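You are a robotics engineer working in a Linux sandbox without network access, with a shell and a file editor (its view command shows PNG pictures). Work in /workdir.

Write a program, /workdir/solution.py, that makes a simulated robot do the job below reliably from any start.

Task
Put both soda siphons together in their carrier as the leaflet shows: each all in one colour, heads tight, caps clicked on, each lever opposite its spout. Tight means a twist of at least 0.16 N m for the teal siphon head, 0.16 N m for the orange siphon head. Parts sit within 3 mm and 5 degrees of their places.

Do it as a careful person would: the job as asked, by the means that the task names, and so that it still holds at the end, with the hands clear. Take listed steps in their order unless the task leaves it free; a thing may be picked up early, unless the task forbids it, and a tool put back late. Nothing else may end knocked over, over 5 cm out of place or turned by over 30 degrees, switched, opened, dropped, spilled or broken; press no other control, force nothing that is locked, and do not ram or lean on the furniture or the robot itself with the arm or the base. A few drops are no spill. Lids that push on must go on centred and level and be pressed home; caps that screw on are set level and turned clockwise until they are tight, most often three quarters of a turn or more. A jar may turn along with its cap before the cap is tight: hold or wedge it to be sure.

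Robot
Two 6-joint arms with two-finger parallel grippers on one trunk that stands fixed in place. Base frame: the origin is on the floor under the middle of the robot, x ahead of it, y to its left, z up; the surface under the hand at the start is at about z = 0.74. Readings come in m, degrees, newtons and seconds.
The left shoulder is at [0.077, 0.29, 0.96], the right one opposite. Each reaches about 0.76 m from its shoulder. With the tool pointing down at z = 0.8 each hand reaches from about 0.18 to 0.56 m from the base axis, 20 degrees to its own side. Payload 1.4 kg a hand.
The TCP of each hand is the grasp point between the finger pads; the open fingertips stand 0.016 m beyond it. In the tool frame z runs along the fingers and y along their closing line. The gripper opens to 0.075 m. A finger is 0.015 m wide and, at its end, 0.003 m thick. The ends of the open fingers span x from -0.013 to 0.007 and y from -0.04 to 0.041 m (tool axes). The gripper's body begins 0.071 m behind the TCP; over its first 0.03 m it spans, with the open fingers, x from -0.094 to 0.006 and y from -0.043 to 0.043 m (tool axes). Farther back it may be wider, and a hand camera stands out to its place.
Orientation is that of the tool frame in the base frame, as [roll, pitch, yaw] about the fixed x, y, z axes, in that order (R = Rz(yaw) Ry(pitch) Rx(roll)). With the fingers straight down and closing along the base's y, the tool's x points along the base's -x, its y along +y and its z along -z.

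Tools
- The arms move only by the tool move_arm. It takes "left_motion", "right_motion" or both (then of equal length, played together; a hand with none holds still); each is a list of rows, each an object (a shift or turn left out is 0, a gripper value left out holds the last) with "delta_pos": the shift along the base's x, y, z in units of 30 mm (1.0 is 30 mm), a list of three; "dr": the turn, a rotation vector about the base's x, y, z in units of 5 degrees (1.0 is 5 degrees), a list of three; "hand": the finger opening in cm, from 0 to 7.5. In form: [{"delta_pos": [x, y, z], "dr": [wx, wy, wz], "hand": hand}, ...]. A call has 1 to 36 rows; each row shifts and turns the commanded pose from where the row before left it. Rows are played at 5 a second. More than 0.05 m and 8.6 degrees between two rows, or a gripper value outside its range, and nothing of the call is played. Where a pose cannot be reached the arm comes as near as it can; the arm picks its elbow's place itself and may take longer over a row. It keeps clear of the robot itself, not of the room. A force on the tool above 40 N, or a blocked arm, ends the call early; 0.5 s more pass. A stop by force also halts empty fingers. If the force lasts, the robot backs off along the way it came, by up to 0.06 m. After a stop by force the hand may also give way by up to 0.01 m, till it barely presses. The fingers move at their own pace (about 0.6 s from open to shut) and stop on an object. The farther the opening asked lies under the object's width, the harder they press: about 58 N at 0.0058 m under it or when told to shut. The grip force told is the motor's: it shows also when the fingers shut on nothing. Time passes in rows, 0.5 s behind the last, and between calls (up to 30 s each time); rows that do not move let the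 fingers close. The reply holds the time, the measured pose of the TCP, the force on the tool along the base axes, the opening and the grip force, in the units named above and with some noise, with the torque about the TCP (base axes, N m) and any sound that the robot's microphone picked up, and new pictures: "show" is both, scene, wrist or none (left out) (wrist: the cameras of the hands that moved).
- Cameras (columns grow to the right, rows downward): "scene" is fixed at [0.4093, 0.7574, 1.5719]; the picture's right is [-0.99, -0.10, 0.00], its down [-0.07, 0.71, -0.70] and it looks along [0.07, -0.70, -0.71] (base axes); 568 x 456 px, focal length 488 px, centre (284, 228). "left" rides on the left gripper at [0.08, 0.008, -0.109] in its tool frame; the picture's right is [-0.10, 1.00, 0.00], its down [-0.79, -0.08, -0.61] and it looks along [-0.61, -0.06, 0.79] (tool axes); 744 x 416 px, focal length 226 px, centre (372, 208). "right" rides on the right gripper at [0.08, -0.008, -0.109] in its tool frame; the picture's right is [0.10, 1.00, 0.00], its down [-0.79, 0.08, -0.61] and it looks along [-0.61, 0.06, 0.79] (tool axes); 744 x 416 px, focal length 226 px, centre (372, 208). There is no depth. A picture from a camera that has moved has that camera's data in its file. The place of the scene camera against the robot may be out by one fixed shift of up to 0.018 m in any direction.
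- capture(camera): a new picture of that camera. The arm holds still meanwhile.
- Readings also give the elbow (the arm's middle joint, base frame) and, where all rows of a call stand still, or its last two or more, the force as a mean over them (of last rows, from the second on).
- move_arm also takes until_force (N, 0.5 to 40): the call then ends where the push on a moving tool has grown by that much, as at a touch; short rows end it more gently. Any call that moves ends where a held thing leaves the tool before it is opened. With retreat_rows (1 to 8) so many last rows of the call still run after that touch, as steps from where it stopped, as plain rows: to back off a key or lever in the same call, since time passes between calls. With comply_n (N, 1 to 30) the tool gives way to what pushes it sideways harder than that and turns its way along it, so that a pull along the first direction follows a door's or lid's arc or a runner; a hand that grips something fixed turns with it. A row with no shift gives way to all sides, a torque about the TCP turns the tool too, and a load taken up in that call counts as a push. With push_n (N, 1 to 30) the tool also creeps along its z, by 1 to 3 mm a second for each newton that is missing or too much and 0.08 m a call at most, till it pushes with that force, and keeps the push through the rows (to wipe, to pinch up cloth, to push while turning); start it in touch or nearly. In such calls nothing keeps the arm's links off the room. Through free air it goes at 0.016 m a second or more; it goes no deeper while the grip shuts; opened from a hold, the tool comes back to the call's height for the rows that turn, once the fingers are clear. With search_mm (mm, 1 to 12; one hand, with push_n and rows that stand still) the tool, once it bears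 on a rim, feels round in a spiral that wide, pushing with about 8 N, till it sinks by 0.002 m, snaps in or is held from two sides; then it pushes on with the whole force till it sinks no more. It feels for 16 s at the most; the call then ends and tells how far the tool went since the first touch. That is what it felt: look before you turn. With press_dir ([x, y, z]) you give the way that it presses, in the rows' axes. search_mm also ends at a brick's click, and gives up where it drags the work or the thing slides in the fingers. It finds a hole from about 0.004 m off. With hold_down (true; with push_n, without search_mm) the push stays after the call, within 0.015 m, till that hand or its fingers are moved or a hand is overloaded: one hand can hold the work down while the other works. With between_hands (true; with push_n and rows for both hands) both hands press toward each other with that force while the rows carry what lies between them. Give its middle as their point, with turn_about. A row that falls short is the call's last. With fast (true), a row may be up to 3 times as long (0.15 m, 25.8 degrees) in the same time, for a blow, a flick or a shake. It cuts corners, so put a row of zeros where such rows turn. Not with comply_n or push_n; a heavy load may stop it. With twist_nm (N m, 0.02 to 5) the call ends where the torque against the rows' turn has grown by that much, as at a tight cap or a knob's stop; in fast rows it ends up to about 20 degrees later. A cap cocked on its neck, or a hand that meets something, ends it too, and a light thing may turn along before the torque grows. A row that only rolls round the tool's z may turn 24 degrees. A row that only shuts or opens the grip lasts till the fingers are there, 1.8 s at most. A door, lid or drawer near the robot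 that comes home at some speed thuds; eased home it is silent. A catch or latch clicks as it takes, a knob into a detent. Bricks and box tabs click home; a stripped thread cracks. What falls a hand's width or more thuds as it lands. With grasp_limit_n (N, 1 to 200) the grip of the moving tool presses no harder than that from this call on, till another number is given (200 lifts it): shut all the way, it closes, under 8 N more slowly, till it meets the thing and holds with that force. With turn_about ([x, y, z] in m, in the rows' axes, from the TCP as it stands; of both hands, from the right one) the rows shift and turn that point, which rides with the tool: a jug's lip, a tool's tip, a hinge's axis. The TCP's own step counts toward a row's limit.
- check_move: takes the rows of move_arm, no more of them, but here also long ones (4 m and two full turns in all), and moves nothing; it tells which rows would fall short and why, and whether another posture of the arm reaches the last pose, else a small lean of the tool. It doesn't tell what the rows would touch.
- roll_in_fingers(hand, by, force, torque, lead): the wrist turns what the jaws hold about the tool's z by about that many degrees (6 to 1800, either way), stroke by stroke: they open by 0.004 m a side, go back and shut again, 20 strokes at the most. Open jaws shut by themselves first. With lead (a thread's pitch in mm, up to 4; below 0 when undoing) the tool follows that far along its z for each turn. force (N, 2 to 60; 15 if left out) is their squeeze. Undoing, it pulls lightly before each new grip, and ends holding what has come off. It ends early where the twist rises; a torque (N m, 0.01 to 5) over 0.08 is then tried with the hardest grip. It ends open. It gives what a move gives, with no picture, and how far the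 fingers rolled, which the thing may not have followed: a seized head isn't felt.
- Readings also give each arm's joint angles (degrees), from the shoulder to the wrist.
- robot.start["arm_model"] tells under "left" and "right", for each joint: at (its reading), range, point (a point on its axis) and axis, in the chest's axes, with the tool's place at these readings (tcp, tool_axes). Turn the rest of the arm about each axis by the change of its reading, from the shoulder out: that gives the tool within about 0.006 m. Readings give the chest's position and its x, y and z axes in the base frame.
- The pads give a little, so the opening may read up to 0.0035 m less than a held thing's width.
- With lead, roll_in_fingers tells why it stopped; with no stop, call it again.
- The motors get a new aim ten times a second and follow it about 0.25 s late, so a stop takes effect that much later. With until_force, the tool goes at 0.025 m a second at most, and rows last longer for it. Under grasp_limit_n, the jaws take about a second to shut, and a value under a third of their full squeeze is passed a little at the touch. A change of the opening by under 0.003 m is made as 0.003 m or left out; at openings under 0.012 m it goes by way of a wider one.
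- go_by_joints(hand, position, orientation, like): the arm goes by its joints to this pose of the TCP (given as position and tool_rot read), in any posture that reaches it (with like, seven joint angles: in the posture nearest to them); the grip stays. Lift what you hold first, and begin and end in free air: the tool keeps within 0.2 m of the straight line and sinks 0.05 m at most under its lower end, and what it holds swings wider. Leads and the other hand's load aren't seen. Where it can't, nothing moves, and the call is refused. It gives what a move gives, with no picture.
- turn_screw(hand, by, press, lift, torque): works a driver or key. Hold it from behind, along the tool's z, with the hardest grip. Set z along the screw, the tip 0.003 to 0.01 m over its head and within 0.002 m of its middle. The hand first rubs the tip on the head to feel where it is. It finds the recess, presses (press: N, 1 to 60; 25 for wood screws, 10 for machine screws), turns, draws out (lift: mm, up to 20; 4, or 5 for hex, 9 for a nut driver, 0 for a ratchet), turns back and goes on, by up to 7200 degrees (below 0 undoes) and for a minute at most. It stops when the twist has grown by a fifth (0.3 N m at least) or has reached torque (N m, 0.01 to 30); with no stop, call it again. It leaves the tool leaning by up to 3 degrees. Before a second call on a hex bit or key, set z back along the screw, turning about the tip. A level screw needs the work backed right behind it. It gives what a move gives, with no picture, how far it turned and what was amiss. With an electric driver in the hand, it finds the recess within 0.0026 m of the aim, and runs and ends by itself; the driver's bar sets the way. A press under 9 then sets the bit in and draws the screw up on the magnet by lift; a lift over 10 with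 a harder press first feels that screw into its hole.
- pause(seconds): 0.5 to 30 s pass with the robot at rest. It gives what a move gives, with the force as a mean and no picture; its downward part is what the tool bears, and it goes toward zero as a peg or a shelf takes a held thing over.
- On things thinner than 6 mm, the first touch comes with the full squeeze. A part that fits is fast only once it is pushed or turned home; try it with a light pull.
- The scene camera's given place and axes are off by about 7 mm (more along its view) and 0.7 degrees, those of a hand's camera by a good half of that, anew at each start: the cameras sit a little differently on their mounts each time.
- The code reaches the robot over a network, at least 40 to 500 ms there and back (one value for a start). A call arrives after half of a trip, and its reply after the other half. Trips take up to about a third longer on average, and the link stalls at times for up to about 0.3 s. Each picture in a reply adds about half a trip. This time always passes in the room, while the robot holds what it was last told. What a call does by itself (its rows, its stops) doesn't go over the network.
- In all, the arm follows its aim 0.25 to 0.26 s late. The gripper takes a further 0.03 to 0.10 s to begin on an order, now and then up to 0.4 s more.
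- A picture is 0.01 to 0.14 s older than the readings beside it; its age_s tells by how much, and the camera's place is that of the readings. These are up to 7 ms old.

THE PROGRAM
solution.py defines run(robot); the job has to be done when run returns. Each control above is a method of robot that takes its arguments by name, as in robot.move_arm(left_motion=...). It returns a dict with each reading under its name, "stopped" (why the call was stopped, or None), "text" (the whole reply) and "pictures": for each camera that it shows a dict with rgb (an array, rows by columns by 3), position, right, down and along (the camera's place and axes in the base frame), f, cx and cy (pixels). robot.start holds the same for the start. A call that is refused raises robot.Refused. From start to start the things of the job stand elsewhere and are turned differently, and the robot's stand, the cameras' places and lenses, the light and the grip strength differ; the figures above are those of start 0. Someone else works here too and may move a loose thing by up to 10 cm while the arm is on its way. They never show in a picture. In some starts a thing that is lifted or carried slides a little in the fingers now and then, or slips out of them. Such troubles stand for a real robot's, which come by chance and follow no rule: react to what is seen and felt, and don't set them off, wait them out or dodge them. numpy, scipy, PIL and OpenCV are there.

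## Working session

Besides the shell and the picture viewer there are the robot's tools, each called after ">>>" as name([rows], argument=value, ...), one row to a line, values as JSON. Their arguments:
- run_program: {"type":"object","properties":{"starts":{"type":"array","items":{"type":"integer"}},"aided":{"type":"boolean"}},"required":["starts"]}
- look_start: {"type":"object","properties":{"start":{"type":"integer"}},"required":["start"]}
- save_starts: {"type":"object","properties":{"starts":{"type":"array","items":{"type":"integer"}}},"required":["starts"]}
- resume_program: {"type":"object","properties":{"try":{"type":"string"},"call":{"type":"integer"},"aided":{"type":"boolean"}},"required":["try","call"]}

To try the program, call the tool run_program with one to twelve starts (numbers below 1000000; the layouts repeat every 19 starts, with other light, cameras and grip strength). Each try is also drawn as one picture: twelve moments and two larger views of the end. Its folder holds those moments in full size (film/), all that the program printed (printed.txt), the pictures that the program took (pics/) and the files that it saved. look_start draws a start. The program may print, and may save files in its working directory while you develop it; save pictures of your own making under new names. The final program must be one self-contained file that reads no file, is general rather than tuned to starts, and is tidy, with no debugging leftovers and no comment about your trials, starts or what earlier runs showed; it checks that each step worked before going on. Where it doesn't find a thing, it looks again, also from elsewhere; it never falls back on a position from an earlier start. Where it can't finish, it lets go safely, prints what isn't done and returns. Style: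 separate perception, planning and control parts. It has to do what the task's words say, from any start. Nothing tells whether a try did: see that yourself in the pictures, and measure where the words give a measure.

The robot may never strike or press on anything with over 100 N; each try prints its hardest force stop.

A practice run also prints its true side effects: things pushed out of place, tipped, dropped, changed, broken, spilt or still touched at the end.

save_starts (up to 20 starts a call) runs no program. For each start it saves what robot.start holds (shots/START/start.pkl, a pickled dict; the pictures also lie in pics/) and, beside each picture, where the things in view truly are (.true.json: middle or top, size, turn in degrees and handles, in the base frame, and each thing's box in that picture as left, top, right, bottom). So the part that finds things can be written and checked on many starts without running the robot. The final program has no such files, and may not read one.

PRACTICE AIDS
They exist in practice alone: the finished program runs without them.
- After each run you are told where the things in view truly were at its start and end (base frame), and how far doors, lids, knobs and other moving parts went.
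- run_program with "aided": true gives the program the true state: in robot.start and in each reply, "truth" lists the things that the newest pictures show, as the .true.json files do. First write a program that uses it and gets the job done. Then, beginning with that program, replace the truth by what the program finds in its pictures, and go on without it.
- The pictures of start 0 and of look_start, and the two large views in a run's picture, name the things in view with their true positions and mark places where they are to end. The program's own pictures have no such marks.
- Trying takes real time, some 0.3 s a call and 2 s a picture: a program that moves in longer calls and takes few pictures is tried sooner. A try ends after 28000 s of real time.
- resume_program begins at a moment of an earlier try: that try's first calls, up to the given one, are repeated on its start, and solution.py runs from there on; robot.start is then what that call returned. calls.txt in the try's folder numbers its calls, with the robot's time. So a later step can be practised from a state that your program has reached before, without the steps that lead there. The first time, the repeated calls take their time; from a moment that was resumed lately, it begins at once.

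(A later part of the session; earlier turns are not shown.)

```bash
cd /workdir; sed -n 288,338p src/job.py; echo ......; sed -n 615,679p src/job.py; cat src/control.py
```

```text
        leg, way = plan
        if self.approach(part, leg):
            fractions, pushes = np.r_[np.zeros(4), eased(14), 1, 1, 1], 5 * np.r_[0.4, 0.8, np.ones(17), 0.5, 0]
            self.arms[leg.hand].bear_down(leg.hand.readings_for(pose(np.outer(fractions, way)) @ leg.hand.T), pushes)
            part.put(pose(way) @ part.T)
            part.missed = part.upset = True
            self.rise(leg.hand)
            self.search(part)

    def fetch(self, part):
        """Moves a part that lies awkwardly on the table to a better place, by whatever hold can be had."""
        leg = any_take(self.world, part)
        if leg is None:
            return self.drag(part)
        self.take(part, leg)
        if part.parent in self.arms:
            self.put_aside(part)

    def bring(self, part, goals, rises):
        """Gets hold of a part so that it can go to one of the goals, and hovers with it over that one."""
        for _ in range(9):
            leg = next_leg(self.world, part, goals(), rises())
            if leg is None and part.parent is None:
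                self.fetch(part)
            elif leg is None:
                break
            elif part.parent not in self.arms:
                self.take(part, leg)
            elif leg.at_goal:
                self.hover(leg.hand, leg.tool, leg.rise)
                return leg.hand
            else:
                self.set_down(part, leg)
        raise Setback(f'there is no way to bring the {part.name} to its place')

    def recover(self):
        """After a setback, makes sure of what the hands still hold, and lifts them from among the things."""
        next(iter(self.arms.values())).wait(1.5)
        for hand, arm in self.arms.items():
            with contextlib.suppress(Setback):
                arm.check_grip()
            if arm.shut and self.world.load_of(hand) is None:
                arm.fingers(max(arm.opening, hand.gap + 0.008))
            self.rise(hand)


# ======================================================================================
# The job: fitting a part to its base
# ======================================================================================

class Joint:
......
    def steps(self):
        """The leaflet's steps: what each is called, which siphon it is for, a test of whether it is done, and the action."""
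        world = self.world
        seals, tubes, pins = (sorted(pair, key=lambda part: -part.T[1, 3]) for pair in (world.seals, world.tubes, world.pins))
        side = np.sign(world.carrier.T[1, 1])
        joints = ([Joint(bottle, world.carrier, shift(0, side * y, POCKET_FLOOR), 33, 63, 0.8) for bottle, y in zip(world.bottles, (POCKET_Y, -POCKET_Y))]
                  + [Joint(*pair, shift(z=0.148), 7, 35, 0.35) for pair in zip(seals, world.bottles)]
                  + [Joint(*pair, shift(z=0.033), 130, 155, 0.4) for pair in zip(tubes, world.bottles)]
                  + [Joint(*pair, shift(z=Thread.FOOT), 9, 50, 0.45) for pair in zip(world.heads, world.bottles)]
                  + [Joint(*pair, shift(z=0.036), 20, 45, 0.35) for pair in zip(pins, world.heads)]
                  + [Joint(*pair, shift(z=0.0463), 9.5, 45, 0.35) for pair in zip(world.caps, world.heads)])
        steps = []
        for k, joint in enumerate(joints):
            colour = world.bottles[k % 2].colour
            steps.append(Step(f'fitting the {joint.part.kind}', colour, joint.made, functools.partial(self.fit, joint)))
            if joint.part.kind == 'head':
                thread = Thread(joint)
                steps += [Step('tightening the head', colour, thread.tight, functools.partial(self.tighten, thread)),
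                          Step('turning the spout to the front', colour, lambda thread=thread: thread.faced, functools.partial(self.face_front, thread))]
        return steps

    def attempt(self, action, recovering):
        """Returns whether an action went through without a setback."""
        try:
            if recovering:
                self.recover()
            action()
            return True
        except (Setback, ValueError) as setback:
            print(f'Setback: {setback}')
            return False

    def leave(self):
        """Puts down what is still held, and takes the hands clear."""
        for hand in self.arms:
            self.rise(hand)
        for load in self.world.loads():
            self.put_aside(load)
        for hand in self.arms:
            self.park(hand)

    def work(self):
        went_well = any(self.attempt(self.survey, k > 0) for k in range(3))
        went_well = any(self.attempt(self.clear_the_way, k > 0 or not went_well) for k in range(3))
        steps = self.steps()
        while (step := next(iter(open_steps(steps)), None)) and step.tries < self.TRIES:
            step.tries += 1
            went_well = self.attempt(step.action, not went_well)
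        any(self.attempt(self.leave, k > 0 or not went_well) for k in range(3))
        for step in open_steps(steps):
            print(f'Not done: {step.name} of the {step.colour} siphon')


class Step:
    def __init__(self, name, colour, done, action):
        self.name, self.colour, self.done, self.action, self.tries = name, colour, done, action, 0


def open_steps(steps):
    """The steps that aren't done, less those whose work a later step has already covered."""
    return [step for k, step in enumerate(steps) if not any(later.done() for later in steps[k:] if later.colour == step.colour)]


def run(robot):
    Assembler(robot).work()
# ======================================================================================
# Control: one arm
# ======================================================================================

class Setback(Exception):
    """Something didn't go as planned; the step may be tried anew."""


def eased(rows):
    """Fractions of a way, row by row: speeding up over three rows, and slowing down over the last three."""
    middles = np.arange(rows) + 0.5
    speeds = np.minimum(np.minimum(middles, rows - middles), 3)
    return np.cumsum(speeds) / speeds.sum()


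def row_lengths(postures):
    """How many rows of the longest kind each step between these postures would fill."""
    tools = forward(np.array(postures))
    steps = mismatch(tools[:-1], tools[1:])
    return np.maximum(norm(steps[:, :3], axis=1) / 0.046, norm(steps[:, 3:], axis=1) / (8 * DEG))


class Arm:
    """Drives an arm joint by joint. Each joint is a spring with dry friction, so its command has to lead it."""
    STIFFNESS = np.array([80, 80, 80, 10, 10, 10.0])
    FRICTION = np.array([[0.45, 0.47, 0.2, 0.58, 0.64, 0.68], [0, 0.11, 0.14, 0.41, 0.65, 0]]) * DEG  # unloaded, and for each N m
    BREAKAWAY, KICK_GAIN = np.array([1.1, 1.1, 0.85, 0.75, 0.75, 0.7]), np.array([2.4, 1.8, 2.4, 2.4, 2.4, 2.4])
    WAYS, SUBSETS = np.array([[1], [-1]]), np.array(list(itertools.product((0, 1), repeat=6)))[1:]

    def __init__(self, robot, world, hand):
        self.robot, self.world, self.hand = robot, world, hand
        self.leads, self.kicks = self.WAYS * np.ones(6), self.WAYS * self.BREAKAWAY  # for both ways, in units of the friction
        self.command, self.heard, self.shut, self.opening = hand.reading.copy(), '', False, hand.gap
        self.grip_gap = 0.0  # the fingers' gap when they were last shut
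        self.clear_height = 0.0  # straight below this, the hand is down among things

    def friction(self, reading):
        return self.FRICTION[0] + self.FRICTION[1] * abs(weight_torques(reading))

    def yielding(self, force, reading=None):
        """How far the joints' commands must lie off for the tool to exert a force."""
        frames = self.hand.frames(self.hand.reading if reading is None else reading)
        return joint_twists(frames, frames[6, :3, 3])[:3].T @ force / self.STIFFNESS

    @property
    def burden(self):
        load = self.world.load_of(self.hand)
        return UP * (0 if load is None else WEIGHTS[load.kind])

    @property
    def slack(self):
        """The commands' offset at which no joint creeps."""
        return self.leads.mean(0) * self.friction(self.hand.reading) + self.yielding(self.burden)

    def call(self, method, path=None, **arguments):
        try:
            reply = method(**arguments)
        except self.robot.Refused as refusal:
            raise Setback(f'a move of the {self.hand.name} was refused: {refusal}') from refusal
        self.hand.follow(reply, path)
        self.world.other(self.hand).follow(reply)
        self.heard += ''.join(line for line in reply['text'].split('\n') if line.startswith('heard'))
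        return reply

    def wait(self, seconds):
        return self.call(self.robot.pause, seconds=seconds)

    def reset_command(self):
        """Makes the robot's own command the pose at which the hand is; after a stop it isn't known."""
        reply, side = self.wait(0.5), self.hand.side
        self.command = self.hand.joints_in(reply)
        self.call(self.robot.go_by_joints, hand=side, position=reply[f'{side}_position'], orientation=reply[f'{side}_tool_rot'],
                  like=reply[f'{side}_joint angles'])

    def play(self, rows, path=None, **options):
        reply = self.call(self.robot.move_arm, path, **{f'{self.hand.side}_motion': rows}, **options)
        if reply['stopped']:
            for load in self.world.loads() if 'left the tool' in reply['stopped'] else ():
                load.lose()
            self.reset_command()
            raise Setback(reply['stopped'])
        return reply

    def send(self, commands, path, gap=None):
        """Plays joint commands as rows, split up where a row would be too long."""
        stations = [self.command]
        for command, length in zip(commands, row_lengths([self.command, *commands])):
            stations += list(np.linspace(stations[-1], command, 2 + int(length))[1:])
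        for first in range(0, len(stations) - 1, 36):
            own = np.array(stations[first:first + 37])
            steps = mismatch(forward(own[:-1]), forward(own[1:])) / six(0.03, 5 * DEG)
            rows = [{'delta_pos': step[:3].tolist(), 'dr': step[3:].tolist()} for step in steps]
            if gap is not None:
                rows[0]['hand'], self.shut, self.opening = float(np.clip(100 * gap, 0, 7.5)), False, gap
            reply = self.play(rows, path)
            self.command = own[-1]
        return reply

    def leading(self, path):
        """The commands that draw the joints along a path, the way each one turns at last, and how far."""
        if not np.isfinite(path).all():
            raise Setback(f"the {self.hand.name} can't reach there")
        start, burden = self.hand.reading, self.burden
        moving = np.ptp(np.vstack([start, path]), axis=0) > 0.3 * DEG
        commands, way, turned_at = [], np.zeros(6), start
        for k, q in enumerate(path):
            ahead = path[min(k + 2, len(path) - 1)] - (path[k - 1] if k else start)
            new_way = np.where(moving & (abs(ahead) > 0.1 * DEG), np.sign(ahead), way)
            kick, turned_at = 1 + 0.3 * (new_way != way), np.where(new_way != way, q, turned_at)
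            way = new_way
            lead = self.leads.mean(0) + way * kick * (self.leads[0] - self.leads[1]) / 2
            commands.append(np.where(moving, q, start) + lead * self.friction(q) + self.yielding(burden, q))
        return np.array(commands), way, abs(path[-1] - turned_at)

    def run(self, path, gap=None, free=True):
        """Follows joint readings row by row. In free air, what is left of the way corrects the leads."""
        commands, way, last_stretch = self.leading(path)
        self.send([*commands, commands[-1], commands[-1], np.where(way != 0, path[-1], self.hand.reading) + self.slack], path, gap)
        miss = path[-1] - self.hand.reading
        if free and abs(miss).max() > 4 * DEG:
            self.reset_command()
            raise Setback(f"the {self.hand.name} didn't get there")
        if free:
            self.leads += 0.25 * (miss / self.friction(path[-1])).clip(-0.6, 0.6) * (last_stretch > 2 * DEG) * (way == self.WAYS)

    def bear_down(self, path, pushes):
        """Follows joint readings while pushing down by so much in each row. Returns the torque about z at their end.

        The robot stops an arm that lags too far behind its command, sooner in a call's last row.
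        """
        gives = np.array([self.yielding(-UP, q) for q in path])
        lags = np.array([row_lengths([q, q + give])[0] for q, give in zip(path, gives)])
        pushes = np.minimum(pushes, np.append(np.full(len(path) - 1, 4.3), 2.0) / lags)
        reply = self.send(self.leading(path)[0] + gives * pushes[:, None], path)
        self.send([self.hand.reading + self.slack], [self.hand.reading])
        return reply[f'{self.hand.side}_wrist_torque'][2]

    def press(self, force):
        """Pushes down with about that force for a moment."""
        pushes = force * np.array([0.3, 0.6, 0.85, 1, 1, 1, 0.6, 0.25])
        self.bear_down(np.tile(self.hand.reading, (len(pushes), 1)), pushes)

    def follow_route(self, route, gap=None):
        path, self.clear_height = [self.hand.reading], 0.0
        for q in route:
            rows = 3 + int(max(10 * row_lengths(np.linspace(path[-1], q, 9)).max(), span(path[-1], q) / 0.04))
            path += list(path[-1] + np.outer(eased(rows), q - path[-1]))
        self.run(np.array(path[1:]), gap)

    def glide(self, tool, step=0.012, **options):
        """Moves the tool along a straight line, by about `step` in each row."""
        way = mismatch(self.hand.T, tool)
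        rows = 2 + int(max(norm(way[:3]), 0.15 * norm(way[3:])) / step)
        self.run(self.hand.readings_for(between(self.hand.T, tool, eased(rows))), **options)

    def pulse(self, turns):
        """Turns joints by about so much with one short kick, and learns how hard they need to be kicked."""
        start, ways, friction = self.hand.reading, np.sign(turns) == self.WAYS, self.friction(self.hand.reading)

        def strength(turned):
            return np.sign(turns) * self.KICK_GAIN * np.sqrt(np.maximum(turned * np.sign(turns), 0) / friction)

        kick = friction * ((self.kicks * ways).sum(0) + strength(turns))
        self.send([start + self.slack + kick, start + self.slack + turns], [start + turns])
        self.kicks = self.kicks + ways * np.clip(0.4 * (strength(turns) - strength(self.hand.reading - start)), -0.15, 0.15)
        self.kicks = self.WAYS * np.clip(self.WAYS * self.kicks, self.BREAKAWAY - 0.5, self.BREAKAWAY + 0.8)

    def error(self, tool, point, tolerance, axes=np.eye(3)):
        """What is left of the way to `tool` at a point that rides with it, and the joints' effects, in tolerances."""
        T = self.hand.T
        weights = block_diag(axes.T, axes.T) / tolerance[:, None]
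        miss = mismatch(pose(point), tool @ inverse(T) @ pose(point))
        return weights @ miss, weights @ joint_twists(self.hand.frames(self.hand.reading), point)

    def trim(self, tool, tolerance, point=None, axes=np.eye(3), pulses=12):
        """Nudges the tool to within a tolerance of a pose, each time with those joints that promise most."""
        held = np.zeros(3) if point is None else carry(inverse(self.hand.T), point)
        for _ in range(pulses):
            miss, J = self.error(tool, carry(self.hand.T, held), tolerance, axes)
            if abs(miss).max() < 1:
                return True
            effects, options = (J * J).sum(0), []
            for used in self.SUBSETS:
                turns = np.linalg.solve((J * used).T @ (J * used) + np.diag(0.1 * effects), (J * used).T @ miss)
                left = miss - J @ turns
                options.append((left @ left + effects @ (0.1 * turns ** 2 + used * (0.07 * DEG) ** 2), turns))
            turns = min(options, key=lambda option: option[0])[1]
            if span(turns, 0) > 0.014:
                self.glide(tool)
            else:
                self.pulse(turns)
        return abs(self.error(tool, carry(self.hand.T, held), tolerance, axes)[0]).max() < 1

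    def fingers(self, gap, force=None):
        """Opens the fingers to a gap, or shuts them with a force."""
        self.shut, self.opening = force is not None, gap or self.opening
        self.play([{'hand': float(np.clip(100 * gap, 0, 7.5))}], **({'grasp_limit_n': force} if self.shut else {}))
        self.grip_gap = self.hand.gap

    def check_grip(self):
        load = self.world.load_of(self.hand)
        if load is not None and self.hand.gap < 0.4 * self.grip_gap:
            load.lose()
            raise Setback(f'the {load.name} has slipped out of the fingers')
```

```bash
cd /workdir; cat src/plan.py
```

```text
# ======================================================================================
# Planning: free space
# ======================================================================================

PARKED = np.array([0, -20, 105, 55, 0, 0]) * DEG


def balls(points, radius):
    return np.column_stack([points, np.full(len(points), radius)])


# The arm as balls (middle, radius); parts far from the fingertips are given some room to spare.
LINK_BALLS = [(joint, balls(np.linspace(a, b, 2 + int(norm(np.subtract(b, a)) / 35)) * MM, (radius + 8) * MM))
              for joint, a, b, radius in RODS]
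BODY_BALLS = np.vstack([balls(thin_out(PALM.skin, 0.018), 9 * MM), balls(thin_out(CAMERA_BODY.skin, 0.009), 3 * MM)])
FINGER_SKIN = FINGERS[1].skin
FINGER_BALLS = np.vstack([balls(thin_out(FINGER_SKIN[FINGER_SKIN[:, 2] > -0.015], 0.004), 0),
                          balls(thin_out(FINGER_SKIN[FINGER_SKIN[:, 2] <= -0.015], 0.012), 3 * MM)])


def hand_balls(gap):
    finger = FINGER_BALLS + (0, gap / 2, 0, 0)
    return np.vstack([BODY_BALLS, finger, finger * (1, -1, 1, 1)])


def room_distance(points):
    """The distance to the table and the robot's own stand."""
    x, y, z = np.moveaxis(points, -1, 0)
    stand = np.max([x - 0.17, abs(y) - 0.45, z - 0.885], 0)
    return np.min([z - TABLE, stand, np.hypot(x + 0.07, y) - 0.06], 0)


def obstacles_for(world, hand, but=()):
    """The wall and the things that a hand doesn't carry, as (shape, pose, margin)."""
    return [(WALL, shift(y=world.table_edge), 0)] + [(thing.shape, thing.T, 0.01 if thing is world.leaflet else 0)
                                                     for thing in world.known() if thing not in but and not thing.rides_on(hand)]


def clearance(hand, readings, gap, obstacles, load=None):
    """How far the arm and its load keep from everything at each of these readings, up to 4 cm."""
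    on_tool = hand_balls(gap)
    if load is not None:
        on_tool = np.vstack([on_tool, balls(carry(inverse(hand.T) @ load.T, thin_out(load.shape.skin, 0.008)), 0)])
    frames, groups = hand.frames(readings), [*LINK_BALLS, (6, on_tool)]
    points = np.concatenate([carry(frames[:, joint], own[:, :3]) for joint, own in groups], 1)
    radii = np.broadcast_to(np.concatenate([own[:, 3] for _, own in groups]), points.shape[:2])
    gaps = np.minimum(room_distance(points) - radii, 0.04)
    for shape, T, margin in obstacles:
        offsets = points - carry(T, shape.middle)
        near = np.einsum('...i,...i', offsets, offsets) < (shape.radius + margin + radii + gaps) ** 2
        if near.any():
            gaps[near] = np.minimum(gaps[near], shape.distance(carry(inverse(T), points[near])) - radii[near] - margin)
    return gaps.min(1)


def strain(readings, margin=3 * DEG):
    """How awkward postures are; infinite out of reach."""
    room = np.nan_to_num(np.minimum(readings - JOINT_LOW, JOINT_HIGH - readings), nan=0.0)
    cost = (np.maximum(1 - room / (25 * DEG), 0) ** 2).sum(-1) * 2 + (readings[..., 4] / (80 * DEG)) ** 2
    return np.where(room.min(-1) > margin, cost, np.inf)


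def span(a, b):
    """About how far the hand travels between two postures."""
    return norm((b - a) * (0.55, 0.55, 0.45, 0.27, 0.22, 0.12), axis=-1)


def find_route(world, hand, goal, gap):
    """Postures that lead from the present one to the goal by free straight lines, or None."""
    obstacles, load = obstacles_for(world, hand) + world.other(hand).bodies(), world.load_of(hand)
    ends = np.array([hand.reading, goal])
    at_ends = clearance(hand, ends, gap, obstacles, load)

    def free(a, b, ample):
        path = np.linspace(a, b, 2 + int(span(a, b) / 0.012))
        need = np.minimum((at_ends[:, None] - 2 * MM + 8 * ample * span(ends[:, None], path)).min(0), ample)
        return (clearance(hand, path, gap, obstacles, load) >= need).all()

    tools = hand.frames(ends)[:, 6]
    inward = unit((hand.foot.T[:3, 3] - tools[:, :3, 3]) * (1, 1, 0))
    nodes = np.vstack([ends, *(hand.readings_for(pose(back * inward + up * UP) @ tools)
                               for up in (0.04, 0.1, 0.18) for back in (0, 0.08, 0.18)),
                       *(ends - (0, lift * DEG, 0, 0, 0, 0) for lift in (12, 30))])
    chance, centres = np.random.default_rng(0), np.vstack([ends, (ends.mean(0) + PARKED) / 2])
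    for extra, ample in ((0, 0.025), (25, 0.025), (10, 0.012)):
        nodes = np.vstack([nodes, chance.normal(np.repeat(centres, extra, 0), 18 * DEG)])
        nodes = np.vstack([ends, nodes[2:][np.isfinite(strain(nodes[2:]))]])
        lengths, checked = span(nodes[:, None], nodes) + 0.05, set()
        while True:
            distances, before = dijkstra(lengths, indices=1, return_predecessors=True)
            if np.isinf(distances[0]):
                break
            chain = [0]
            while chain[-1] != 1:
                chain.append(before[chain[-1]])
            blocked = next((pair for pair in zip(chain, chain[1:])
                            if pair not in checked and (checked.add(pair) or not free(*nodes[list(pair)], ample))), None)
            if blocked is None:
                return nodes[chain[1:]]
            lengths[blocked] = lengths[blocked[::-1]] = np.inf
    return None


def parking_posture(world, hand):
    """A posture drawn back from the work, and turned outward as far as the wall leaves room."""
    postures = PARKED + np.outer(np.arange(25, -6, -5) * DEG * np.sign(FEET[hand.side][1]), np.eye(6)[0])
    return postures[np.argmax(clearance(hand, postures, 0.075, obstacles_for(world, hand)))]


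def find_viewpoint(world, hand, points, across=None, also_clear=(), through=(), nearest=0.19, least_drop=0.0, chance=None):
    """A posture from which the hand's camera has the points in plain sight, best square to the direction `across`.

    With `chance`, a random generator, it isn't always the same one.
    """
    target, mount = points.mean(0), inverse(hand.T) @ hand.camera.T
    bearing, drop, distance, aside = np.array(list(itertools.product(
        np.arange(-120, 121, 12) * DEG, np.array([15, 27, 40, 55, 70]) * DEG, nearest * np.array([1, 1.25, 1.6, 2.1]),
        np.array([-30, 0, 30]) * DEG))).T
    sights = np.column_stack([np.cos(bearing) * np.cos(drop), np.sin(bearing) * np.cos(drop), -np.sin(drop)])
    tools = tool_pose(target - distance[:, None] * sights, bearing + aside, 75 * DEG - drop) @ pose(-mount[:3, 3])
    readings = hand.readings_for(tools)
    costs = strain(readings) / 2 + 2 * distance / nearest + span(hand.reading, readings) + abs(aside) / 2 + drop
    costs += 12 * np.maximum(least_drop - drop, 0) + (0 if chance is None else chance.normal(0, 0.7, len(costs)))
    if across is not None:
        costs += 6 * (sights @ across) ** 2
    bodies, opaque = (obstacles_for(world, hand, but) + world.other(hand).bodies() for but in ((), through))
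    for k in np.argsort(costs)[:min(300, np.isfinite(costs).sum())]:
        eye = (tools[k] @ mount)[:3, 3]
        hidden = np.any([shape.hides(carry(inverse(T), points), carry(inverse(T), eye), margin) for shape, T, margin in opaque], 0)
        if hidden.mean() < 0.3 and clearance(hand, readings[[k]], hand.gap, bodies + list(also_clear))[0] > 0.02:
            return readings[k]
    return None


# ======================================================================================
# Planning: grasps, and places to take hold anew
# ======================================================================================

# Bands to grip, the better one first: the heights that the fingers keep between, the width, and
# the z on the pads at which the part's axis passes (all in mm).
BANDS = {'bottle': [(118, 137, 31.6, 3)], 'seal': [(7.5, 15, 27, 10)], 'tube': [(131, 142, 18, 9), (95, 126, 8, 12)],
         'head': [(38, 47, 33.2, 9), (6, 29, 41.4, 6)], 'pin': [(21, 32, 15.6, 10)], 'cap': [(4, 22, 33.6, 6)]}
SPINS, LEANS = np.arange(0, 360, 15) * DEG, np.arange(-180, 180, 7.5) * DEG
OPENING = 0.016


@functools.cache
def grasps_of(kind):
    """The ways to hold a kind of part: the tool's poses in the part's frame, the widths and what each costs."""
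    shape, grasps = part_shape(kind, ''), []
    tip = np.array([(FINGER_NEAR, 0, 16), (-4.4, 0, 16), (-9.7, 0, 12), (-16, 0, 3)]) * MM
    for (rank, band), lean in itertools.product(enumerate(BANDS[kind]), LEANS):
        low, high, width, depth = np.multiply(band, MM)
        G = tool_pose((0, 0, 0), 0, lean) @ shift(MM, 0, -depth)
        heights = carry(G, tip)[:, 2]
        G = shift(z=low - heights.min() if abs(lean) < 91 * DEG else high - heights.max()) @ G
        axis = np.outer(np.arange(low, high, MM / 2), UP)
        touch = (FINGERS[1].distance(carry(inverse(G), axis) + (0, MM, 0)) < 0).sum() * MM / 2
        spun = turn('z', SPINS[:1 if kind in ROUND else None]) @ G
        hand = np.vstack([hand_balls(width + 0.004), hand_balls(width + OPENING)[len(BODY_BALLS):]])
        gaps = (shape.distance(carry(spun, hand[:, :3])) - hand[:, 3]).min(1)
        metal = np.min([solid.distance(carry(spun, hand[:, :3])).min(1) for solid in shape.solids[1:]] + [np.ones(len(spun))], 0)
        if touch > 3.5 * MM:
            costs = 0.5 * rank + 3 * MM / touch + np.maximum(1 - metal / 0.008, 0) ** 2
            grasps += [(T, width, cost) for T, gap, cost in zip(spun, gaps, costs) if gap > 1.2 * MM]
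    return [np.array(column) for column in zip(*grasps)]


@functools.cache
def pinches_of(kind):
    """Makeshift grasps, in the same form: the fingertips pinch any two spots of the skin that are about opposite."""
    shape = part_shape(kind, '')
    spots = thin_out(shape.skin, shape.radius / 12)
    normals = unit(np.column_stack([shape.distance(spots + step) - shape.distance(spots - step) for step in np.eye(3) * 1.5 * MM]))
    chords = spots[:, None] - spots
    square = (unit(chords) * normals[:, None]).sum(2)
    square, widths = np.minimum(square, square.T), norm(chords, axis=2)
    i, j = np.nonzero((square > 0.88) & (widths > 4 * MM) & (widths < 0.062))
    i, j = np.array([i, j])[:, np.argsort(-square[i, j])]
    unlike = np.unique(np.hstack([(spots[i] + spots[j]) * 3 / shape.radius, unit(chords[i, j]) * 4]).round(), axis=0, return_index=True)[1]
    i, j = i[unlike], j[unlike]
    middles, leans = (spots[i] + spots[j]) / 2, np.arange(0, 360, 5) * DEG
    frames = np.array([along(middle, spot) for middle, spot in zip(middles, spots[i])]) @ turn('x', math.pi / 2)
    costs = 10 * (1 - square[i, j]) + norm(middles - shape.solids[0].skin.mean(0), axis=1) / shape.radius
    grasps = frames[:, None] @ turn('y', leans) @ shift(MM, 0, -0.011)
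    return grasps.reshape(-1, 4, 4), np.repeat(widths[i, j], len(leans)), np.repeat(costs, len(leans))


def free_spots(world, part):
    """Places on the table, within easy reach, with room for a part and a hand around it."""
    spots = np.array(list(itertools.product(np.arange(0.3, 0.53, 0.025), np.arange(max(-0.5, world.table_edge + 0.12), 0.45, 0.025),
                                             [TABLE + 0.01])))
    room = np.min([thing.shape.distance(carry(inverse(thing.T), spots)) for thing in world.known() if thing is not part], 0)
    chosen = []
    for k in np.argsort(-np.minimum(room, 0.12) + 0.01 * abs(spots[:, 1])):
        if room[k] > part.shape.radius / 2 + 0.035 and all(norm(spots[k] - other) > 0.07 for other in chosen):
            chosen.append(spots[k])
    return chosen[:12]


def table_poses(world, part):
    """For each free spot and way to rest there, the poses of the part that look alike."""
    rests = []
    for lean, spins in RESTS[part.kind]:
        if lean == 0 or part.kind in ('head', 'tube') or part.upset and part.T[2, 2] < math.cos(lean * DEG) + 0.5:
            yaws = SPINS[:1] if lean == 0 and part.kind in ROUND else SPINS[::2]
            rests += [turn('z', yaw) @ resting(part.shape, lean, spin) for spin in spins or [0] for yaw in yaws]
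    return [shift(*spot[:2]) @ rest @ alike(part) for spot in free_spots(world, part) for rest in rests]


def alike(part):
    return turn('z', SPINS[:None if part.kind in ROUND else 1])


class Leg:
    """One hand at one place of a part: the part's pose, the tool's pose on it, and the width there."""

    def __init__(self, hand, place, grasp, width, rise, at_goal=False, makeshift=False):
        self.hand, self.place, self.grasp, self.width, self.rise = hand, place, grasp, width, rise
        self.at_goal, self.makeshift = at_goal, makeshift

    @property
    def tool(self):
        return self.place @ self.grasp

    def crowding(self, world, part, also_clear):
        """A cost for how near the hand comes to things on its way down and up."""
        readings = self.hand.readings_for(shift(z=np.linspace(0.004, self.rise, 5)) @ self.tool)
        obstacles = [*obstacles_for(world, self.hand, [part]), *also_clear, (part.shape, self.place, -MM if self.makeshift else -3 * MM)]
        room = min(clearance(self.hand, readings, self.width + OPENING, obstacles))
        return 3 * max(1 - room / 0.008, 0) ** 2 if room > 0.002 else math.inf


def awkwardness(hand, tools, rises):
    """The mean strain at tool poses and so high above them."""
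    costs = strain(hand.readings_for(tools))
    near = np.isfinite(costs)
    costs[near] += strain(hand.readings_for(shift(z=np.broadcast_to(rises, len(tools))[near]) @ tools[near]))
    return costs / 2


def makeshift_leg(world, part, also_clear=(), rise=0.045):
    """Any way to get hold of a part that lies too awkwardly for a proper grasp, or None."""
    grasps, widths, costs = pinches_of(part.kind)
    ups = (part.T[2] @ grasps)[:, None]
    skin = hand_balls(0.0)[::3]
    lowest = (ups[..., :3] @ skin[:, :3].T - skin[:, 3]).min(2)[:, 0] + ups[:, 0, 3]
    fit = np.nonzero((ups[:, 0, 2] < 0) & (lowest > TABLE))[0]
    hands, options = list(world.hands.values()), []
    totals = np.array([awkwardness(hand, part.T @ grasps[fit], rise) + costs[fit] + 3 * ups[fit, 0, 1] ** 2 for hand in hands])
    for side, k in np.array(np.unravel_index(np.argsort(totals, None), totals.shape)).T[:min(4000, np.isfinite(totals).sum())]:
        leg = Leg(hands[side], part.T, grasps[fit[k]], widths[fit[k]], rise, makeshift=True)
        if part.shape.distance(carry(leg.grasp, hand_balls(leg.width + 3 * MM)[:, :3])).min() > 0:
            options.append((totals[side, k] + leg.crowding(world, part, also_clear), leg))
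            if totals[side, k] > min(cost for cost, _ in options):
                break
    cost, leg = min(options, key=lambda option: option[0], default=(math.inf, None))
    return leg if cost < math.inf else None


def find_drag(world, part, length=0.05, rise=0.03):
    """Where a shut hand's fingertip can press on a part's top, and the way to draw it to more room or easier reach; or None."""
    skin = carry(part.T, part.shape.solids[0].skin)
    top, obstacles = skin[skin[:, 2] > skin[:, 2].max() - MM].mean(0), obstacles_for(world, None, [part])

    def room(points):
        return np.min([shape.distance(carry(inverse(T), points)) for shape, T, _ in obstacles])

    options = []
    for hand, way in itertools.product(world.hands.values(), turn('z', SPINS)[:, :3, 0]):
        if room(skin[::5] + way * np.linspace(0.01, length, 5)[:, None, None]) > min(room(skin), 0.005):
            end, rolling = top + way * length, np.cross(part.T[:3, 2], way)[2]
            options.append((max(norm((end - hand.foot.T[:3, 3])[:2]), 0.55) - min(room(end[None]), 0.07) + 0.03 * rolling ** 2, hand, way))
    tips = hand_balls(0.0)[:, :3][hand_balls(0.0)[:, 2] > 0.012]
    asides, leans, rolls = np.array(list(itertools.product(range(-30, 31, 15), range(10, 76, 5), range(-105, 106, 15)))).T * DEG
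    for _, hand, way in sorted(options, key=lambda option: option[0])[:12]:
        tools = tool_pose((0, 0, 0), heading(top - hand.foot.T[:3, 3]) + asides, leans, rolls)
        ends = carry(tools, tips)
        tools = pose(top - 0.004 * way + MM * UP - ends[range(len(ends)), ends[..., 2].argmin(1)]) @ tools
        paths = hand.readings_for(pose([rise * UP, 0 * UP, way * length / 2, way * length, way * length + rise * UP]) @ tools[:, None])
        costs = strain(paths).max(1) + 0.5 * (tools[:, 2, 0] ** 2 + asides ** 2)
        for k in np.argsort(costs)[:min(150, np.isfinite(costs).sum())]:
            if (clearance(hand, paths[k], 0.0, obstacles).min() > 0.005
                    and clearance(hand, paths[k, :2], 0.0, [(part.shape, part.T, 0)]).min() > -MM):
                return Leg(hand, part.T, inverse(part.T) @ tools[k], -OPENING, rise), way * length
    return None


class Transfer:
    """The ways to bring a part from where it is (station 0) to its goal (station 1), perhaps by stations on the table."""
    REGRASP = 4.0

    def __init__(self, world, part, goals, rises, tables=(), also_clear=()):
        self.world, self.part, self.hands, self.also_clear = world, part, list(world.hands.values()), list(also_clear)
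        self.grasps, self.widths, grasp_costs = grasps_of(part.kind)
        self.held = None
        if part.parent in self.hands:
            self.grasps = np.concatenate([self.grasps, [inverse(part.T) @ part.parent.T]])
            self.widths, grasp_costs = np.append(self.widths, part.parent.gap), np.append(grasp_costs, 0)
            self.held = 2 * (len(self.grasps) - 1) + self.hands.index(part.parent)
        stations = [(part.T @ alike(part))[:None if self.held is None else 0], goals, *tables]
        self.places, self.stations = np.concatenate(stations), np.repeat(range(len(stations)), [len(own) for own in stations])
        self.rises = np.append(rises, np.full(len(tables), 0.045))[self.stations]

        ups = self.places[:, 2, :3]
        slant, pitch = ups @ self.grasps[:, :3, 1].T, ups @ self.grasps[:, :3, 2].T
        camera_low = self.places[:, 2, 3:] + ups @ carry(self.grasps, (0.09, 0, -0.102)).T
        level = (abs(slant) < np.where(abs(ups[:, 2:]) < 0.5, 0.75, 0.2)) | (np.arange(len(self.grasps)) >= len(grasps_of(part.kind)[0]))
        place, grasp = np.nonzero(level & (pitch < 0.1) & (camera_low > TABLE + 0.005))
        costs = grasp_costs[grasp] / 2 + 5 * slant[place, grasp] ** 2 + 0.4 * (1 + pitch[place, grasp])
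        batches = [(place[batch], grasp[batch]) for batch in np.array_split(np.arange(len(place)), 1 + len(place) // 20000)]
        costs = np.column_stack([costs + np.concatenate([awkwardness(hand, self.places[p] @ self.grasps[g], self.rises[p]) for p, g in batches])
                                 for hand in self.hands])
        edge, side = np.nonzero(np.isfinite(costs))
        self.place, self.hold, self.cost = place[edge], 2 * grasp[edge] + side, costs[edge, side]
        self.station, self.checked = self.stations[self.place], np.zeros(len(edge), bool)

    def leg(self, edge):
        place, (grasp, side) = self.place[edge], divmod(self.hold[edge], 2)
        return Leg(self.hands[side], self.places[place], self.grasps[grasp], self.widths[grasp], self.rises[place], self.station[edge] == 1)

    def check(self, edge):
        self.cost[edge] += self.leg(edge).crowding(self.world, self.part, self.also_clear)
        self.checked[edge] = True

    def easiest_take(self):
        """The easiest way to get hold of the part where it is, or None."""
        edges = np.nonzero(self.station == 0)[0]
        while np.isfinite(self.cost[edges]).any():
            edge = edges[self.cost[edges].argmin()]
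            if self.checked[edge]:
                return self.leg(edge)
            self.check(edge)
        return None

    def best_leg(self):
        """What to do next on the cheapest way: where to take the part, or where to put it if it is held."""
        while True:
            left = np.full(self.stations.max() + 2, np.inf)
            left[1] = 0
            for _ in range(4):
                putting, onward = self.cost + left[self.station], np.full(2 * len(self.grasps), np.inf)
                np.minimum.at(onward, self.hold, putting)
                taking = np.where(self.hold == self.held, np.inf, self.cost + onward[self.hold] + self.REGRASP)
                np.minimum.at(left, self.station, taking)
            chain, options = [], np.nonzero(self.station == 0 if self.held is None else self.hold == self.held)[0]
            holding = self.held is not None
            while not (chain and self.station[chain[-1]] == 1):
                totals = (self.cost + left[self.station] if holding else taking)[options]
                if not np.isfinite(totals).any() or len(chain) > 10:
                    return None
                chain.append(options[totals.argmin()])
                if not self.checked[chain[-1]]:
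                    ranked = options[np.argsort(totals)[:np.isfinite(totals).sum()]]
                    for edge in ranked[~self.checked[ranked]][:6]:
                        self.check(edge)
                    break
                options = np.nonzero(self.station == self.station[chain[-1]] if holding else self.hold == self.hold[chain[-1]])[0]
                holding = not holding
            else:
                self.chain, self.total = chain, sum(self.cost[chain])
                return self.leg(chain[0])


def any_take(world, part, also_clear=()):
    """A way to get hold of a part on the table, a proper one if there is one; or None."""
    return (Transfer(world, part, part.T[None], (0.045, 0.045), also_clear=also_clear).easiest_take()
            or makeshift_leg(world, part, also_clear))


def next_leg(world, part, goals, rises):
    """The next leg of a part's way; straight to the goal unless that is too awkward."""
    direct = Transfer(world, part, goals, rises)
    if direct.held is None and direct.easiest_take() is None:
        return None
    leg = direct.best_leg()
    if leg is not None and direct.total < Transfer.REGRASP + 2:
        return leg
    return Transfer(world, part, goals, rises, table_poses(world, part)).best_leg()


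# ======================================================================================
# Planning: turning a head on its bottle
# ======================================================================================

class Sweep:
    """A hand that grips a head from the side, just above its spout, and swings about its axis between two bearings."""
    LEAN, LOWEST, OPEN = 75 * DEG, 0.041, 0.047

    def __init__(self, head, hand, first=0.0, last=0.0):
        self.head, self.hand, self.first, self.last = head, hand, first, last

    def tool(self, bearing, lift=0.0):
        grasp = tool_pose((0, 0, 0), 0, self.LEAN) @ shift(MM, 0, -0.009)
        height = self.LOWEST + lift - carry(grasp, (FINGER_NEAR * MM, 0, 0.016))[2]
        return pose(self.head.T[:3, 3]) @ turn('z', bearing) @ shift(z=height) @ grasp

    def bearing(self):
        return heading(self.hand.T[:2, 2])


def find_sweep(world, head):
    """The widest easy swing that either hand can make about a head, or None."""
    bearings, options = np.arange(110, -111, -5) * DEG, []
    for hand in world.hands.values():
        sweep = Sweep(head, hand)
        readings = hand.readings_for(sweep.tool(bearings, -0.004))
        costs = np.maximum(strain(readings), strain(hand.readings_for(sweep.tool(bearings, 0.035))))
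        reached = np.isfinite(costs)
        if reached.any():
            room = clearance(hand, readings[reached], Sweep.OPEN, obstacles_for(world, hand, [head]))
            costs[reached] += np.where(room > 0.012, 0, np.inf)
        for first, steps in itertools.product(range(len(bearings)), range(6, 25)):
            if first + steps < len(bearings):
                worst = costs[first:first + steps + 1].max()
                options.append((steps / 24 - 0.2 * worst - 1.5 * max(worst - 0.8, 0), hand, bearings[first], bearings[first + steps]))
    worth, *sweep = max(options, key=lambda option: option[0])
    return Sweep(head, *sweep) if np.isfinite(worth) else None
```

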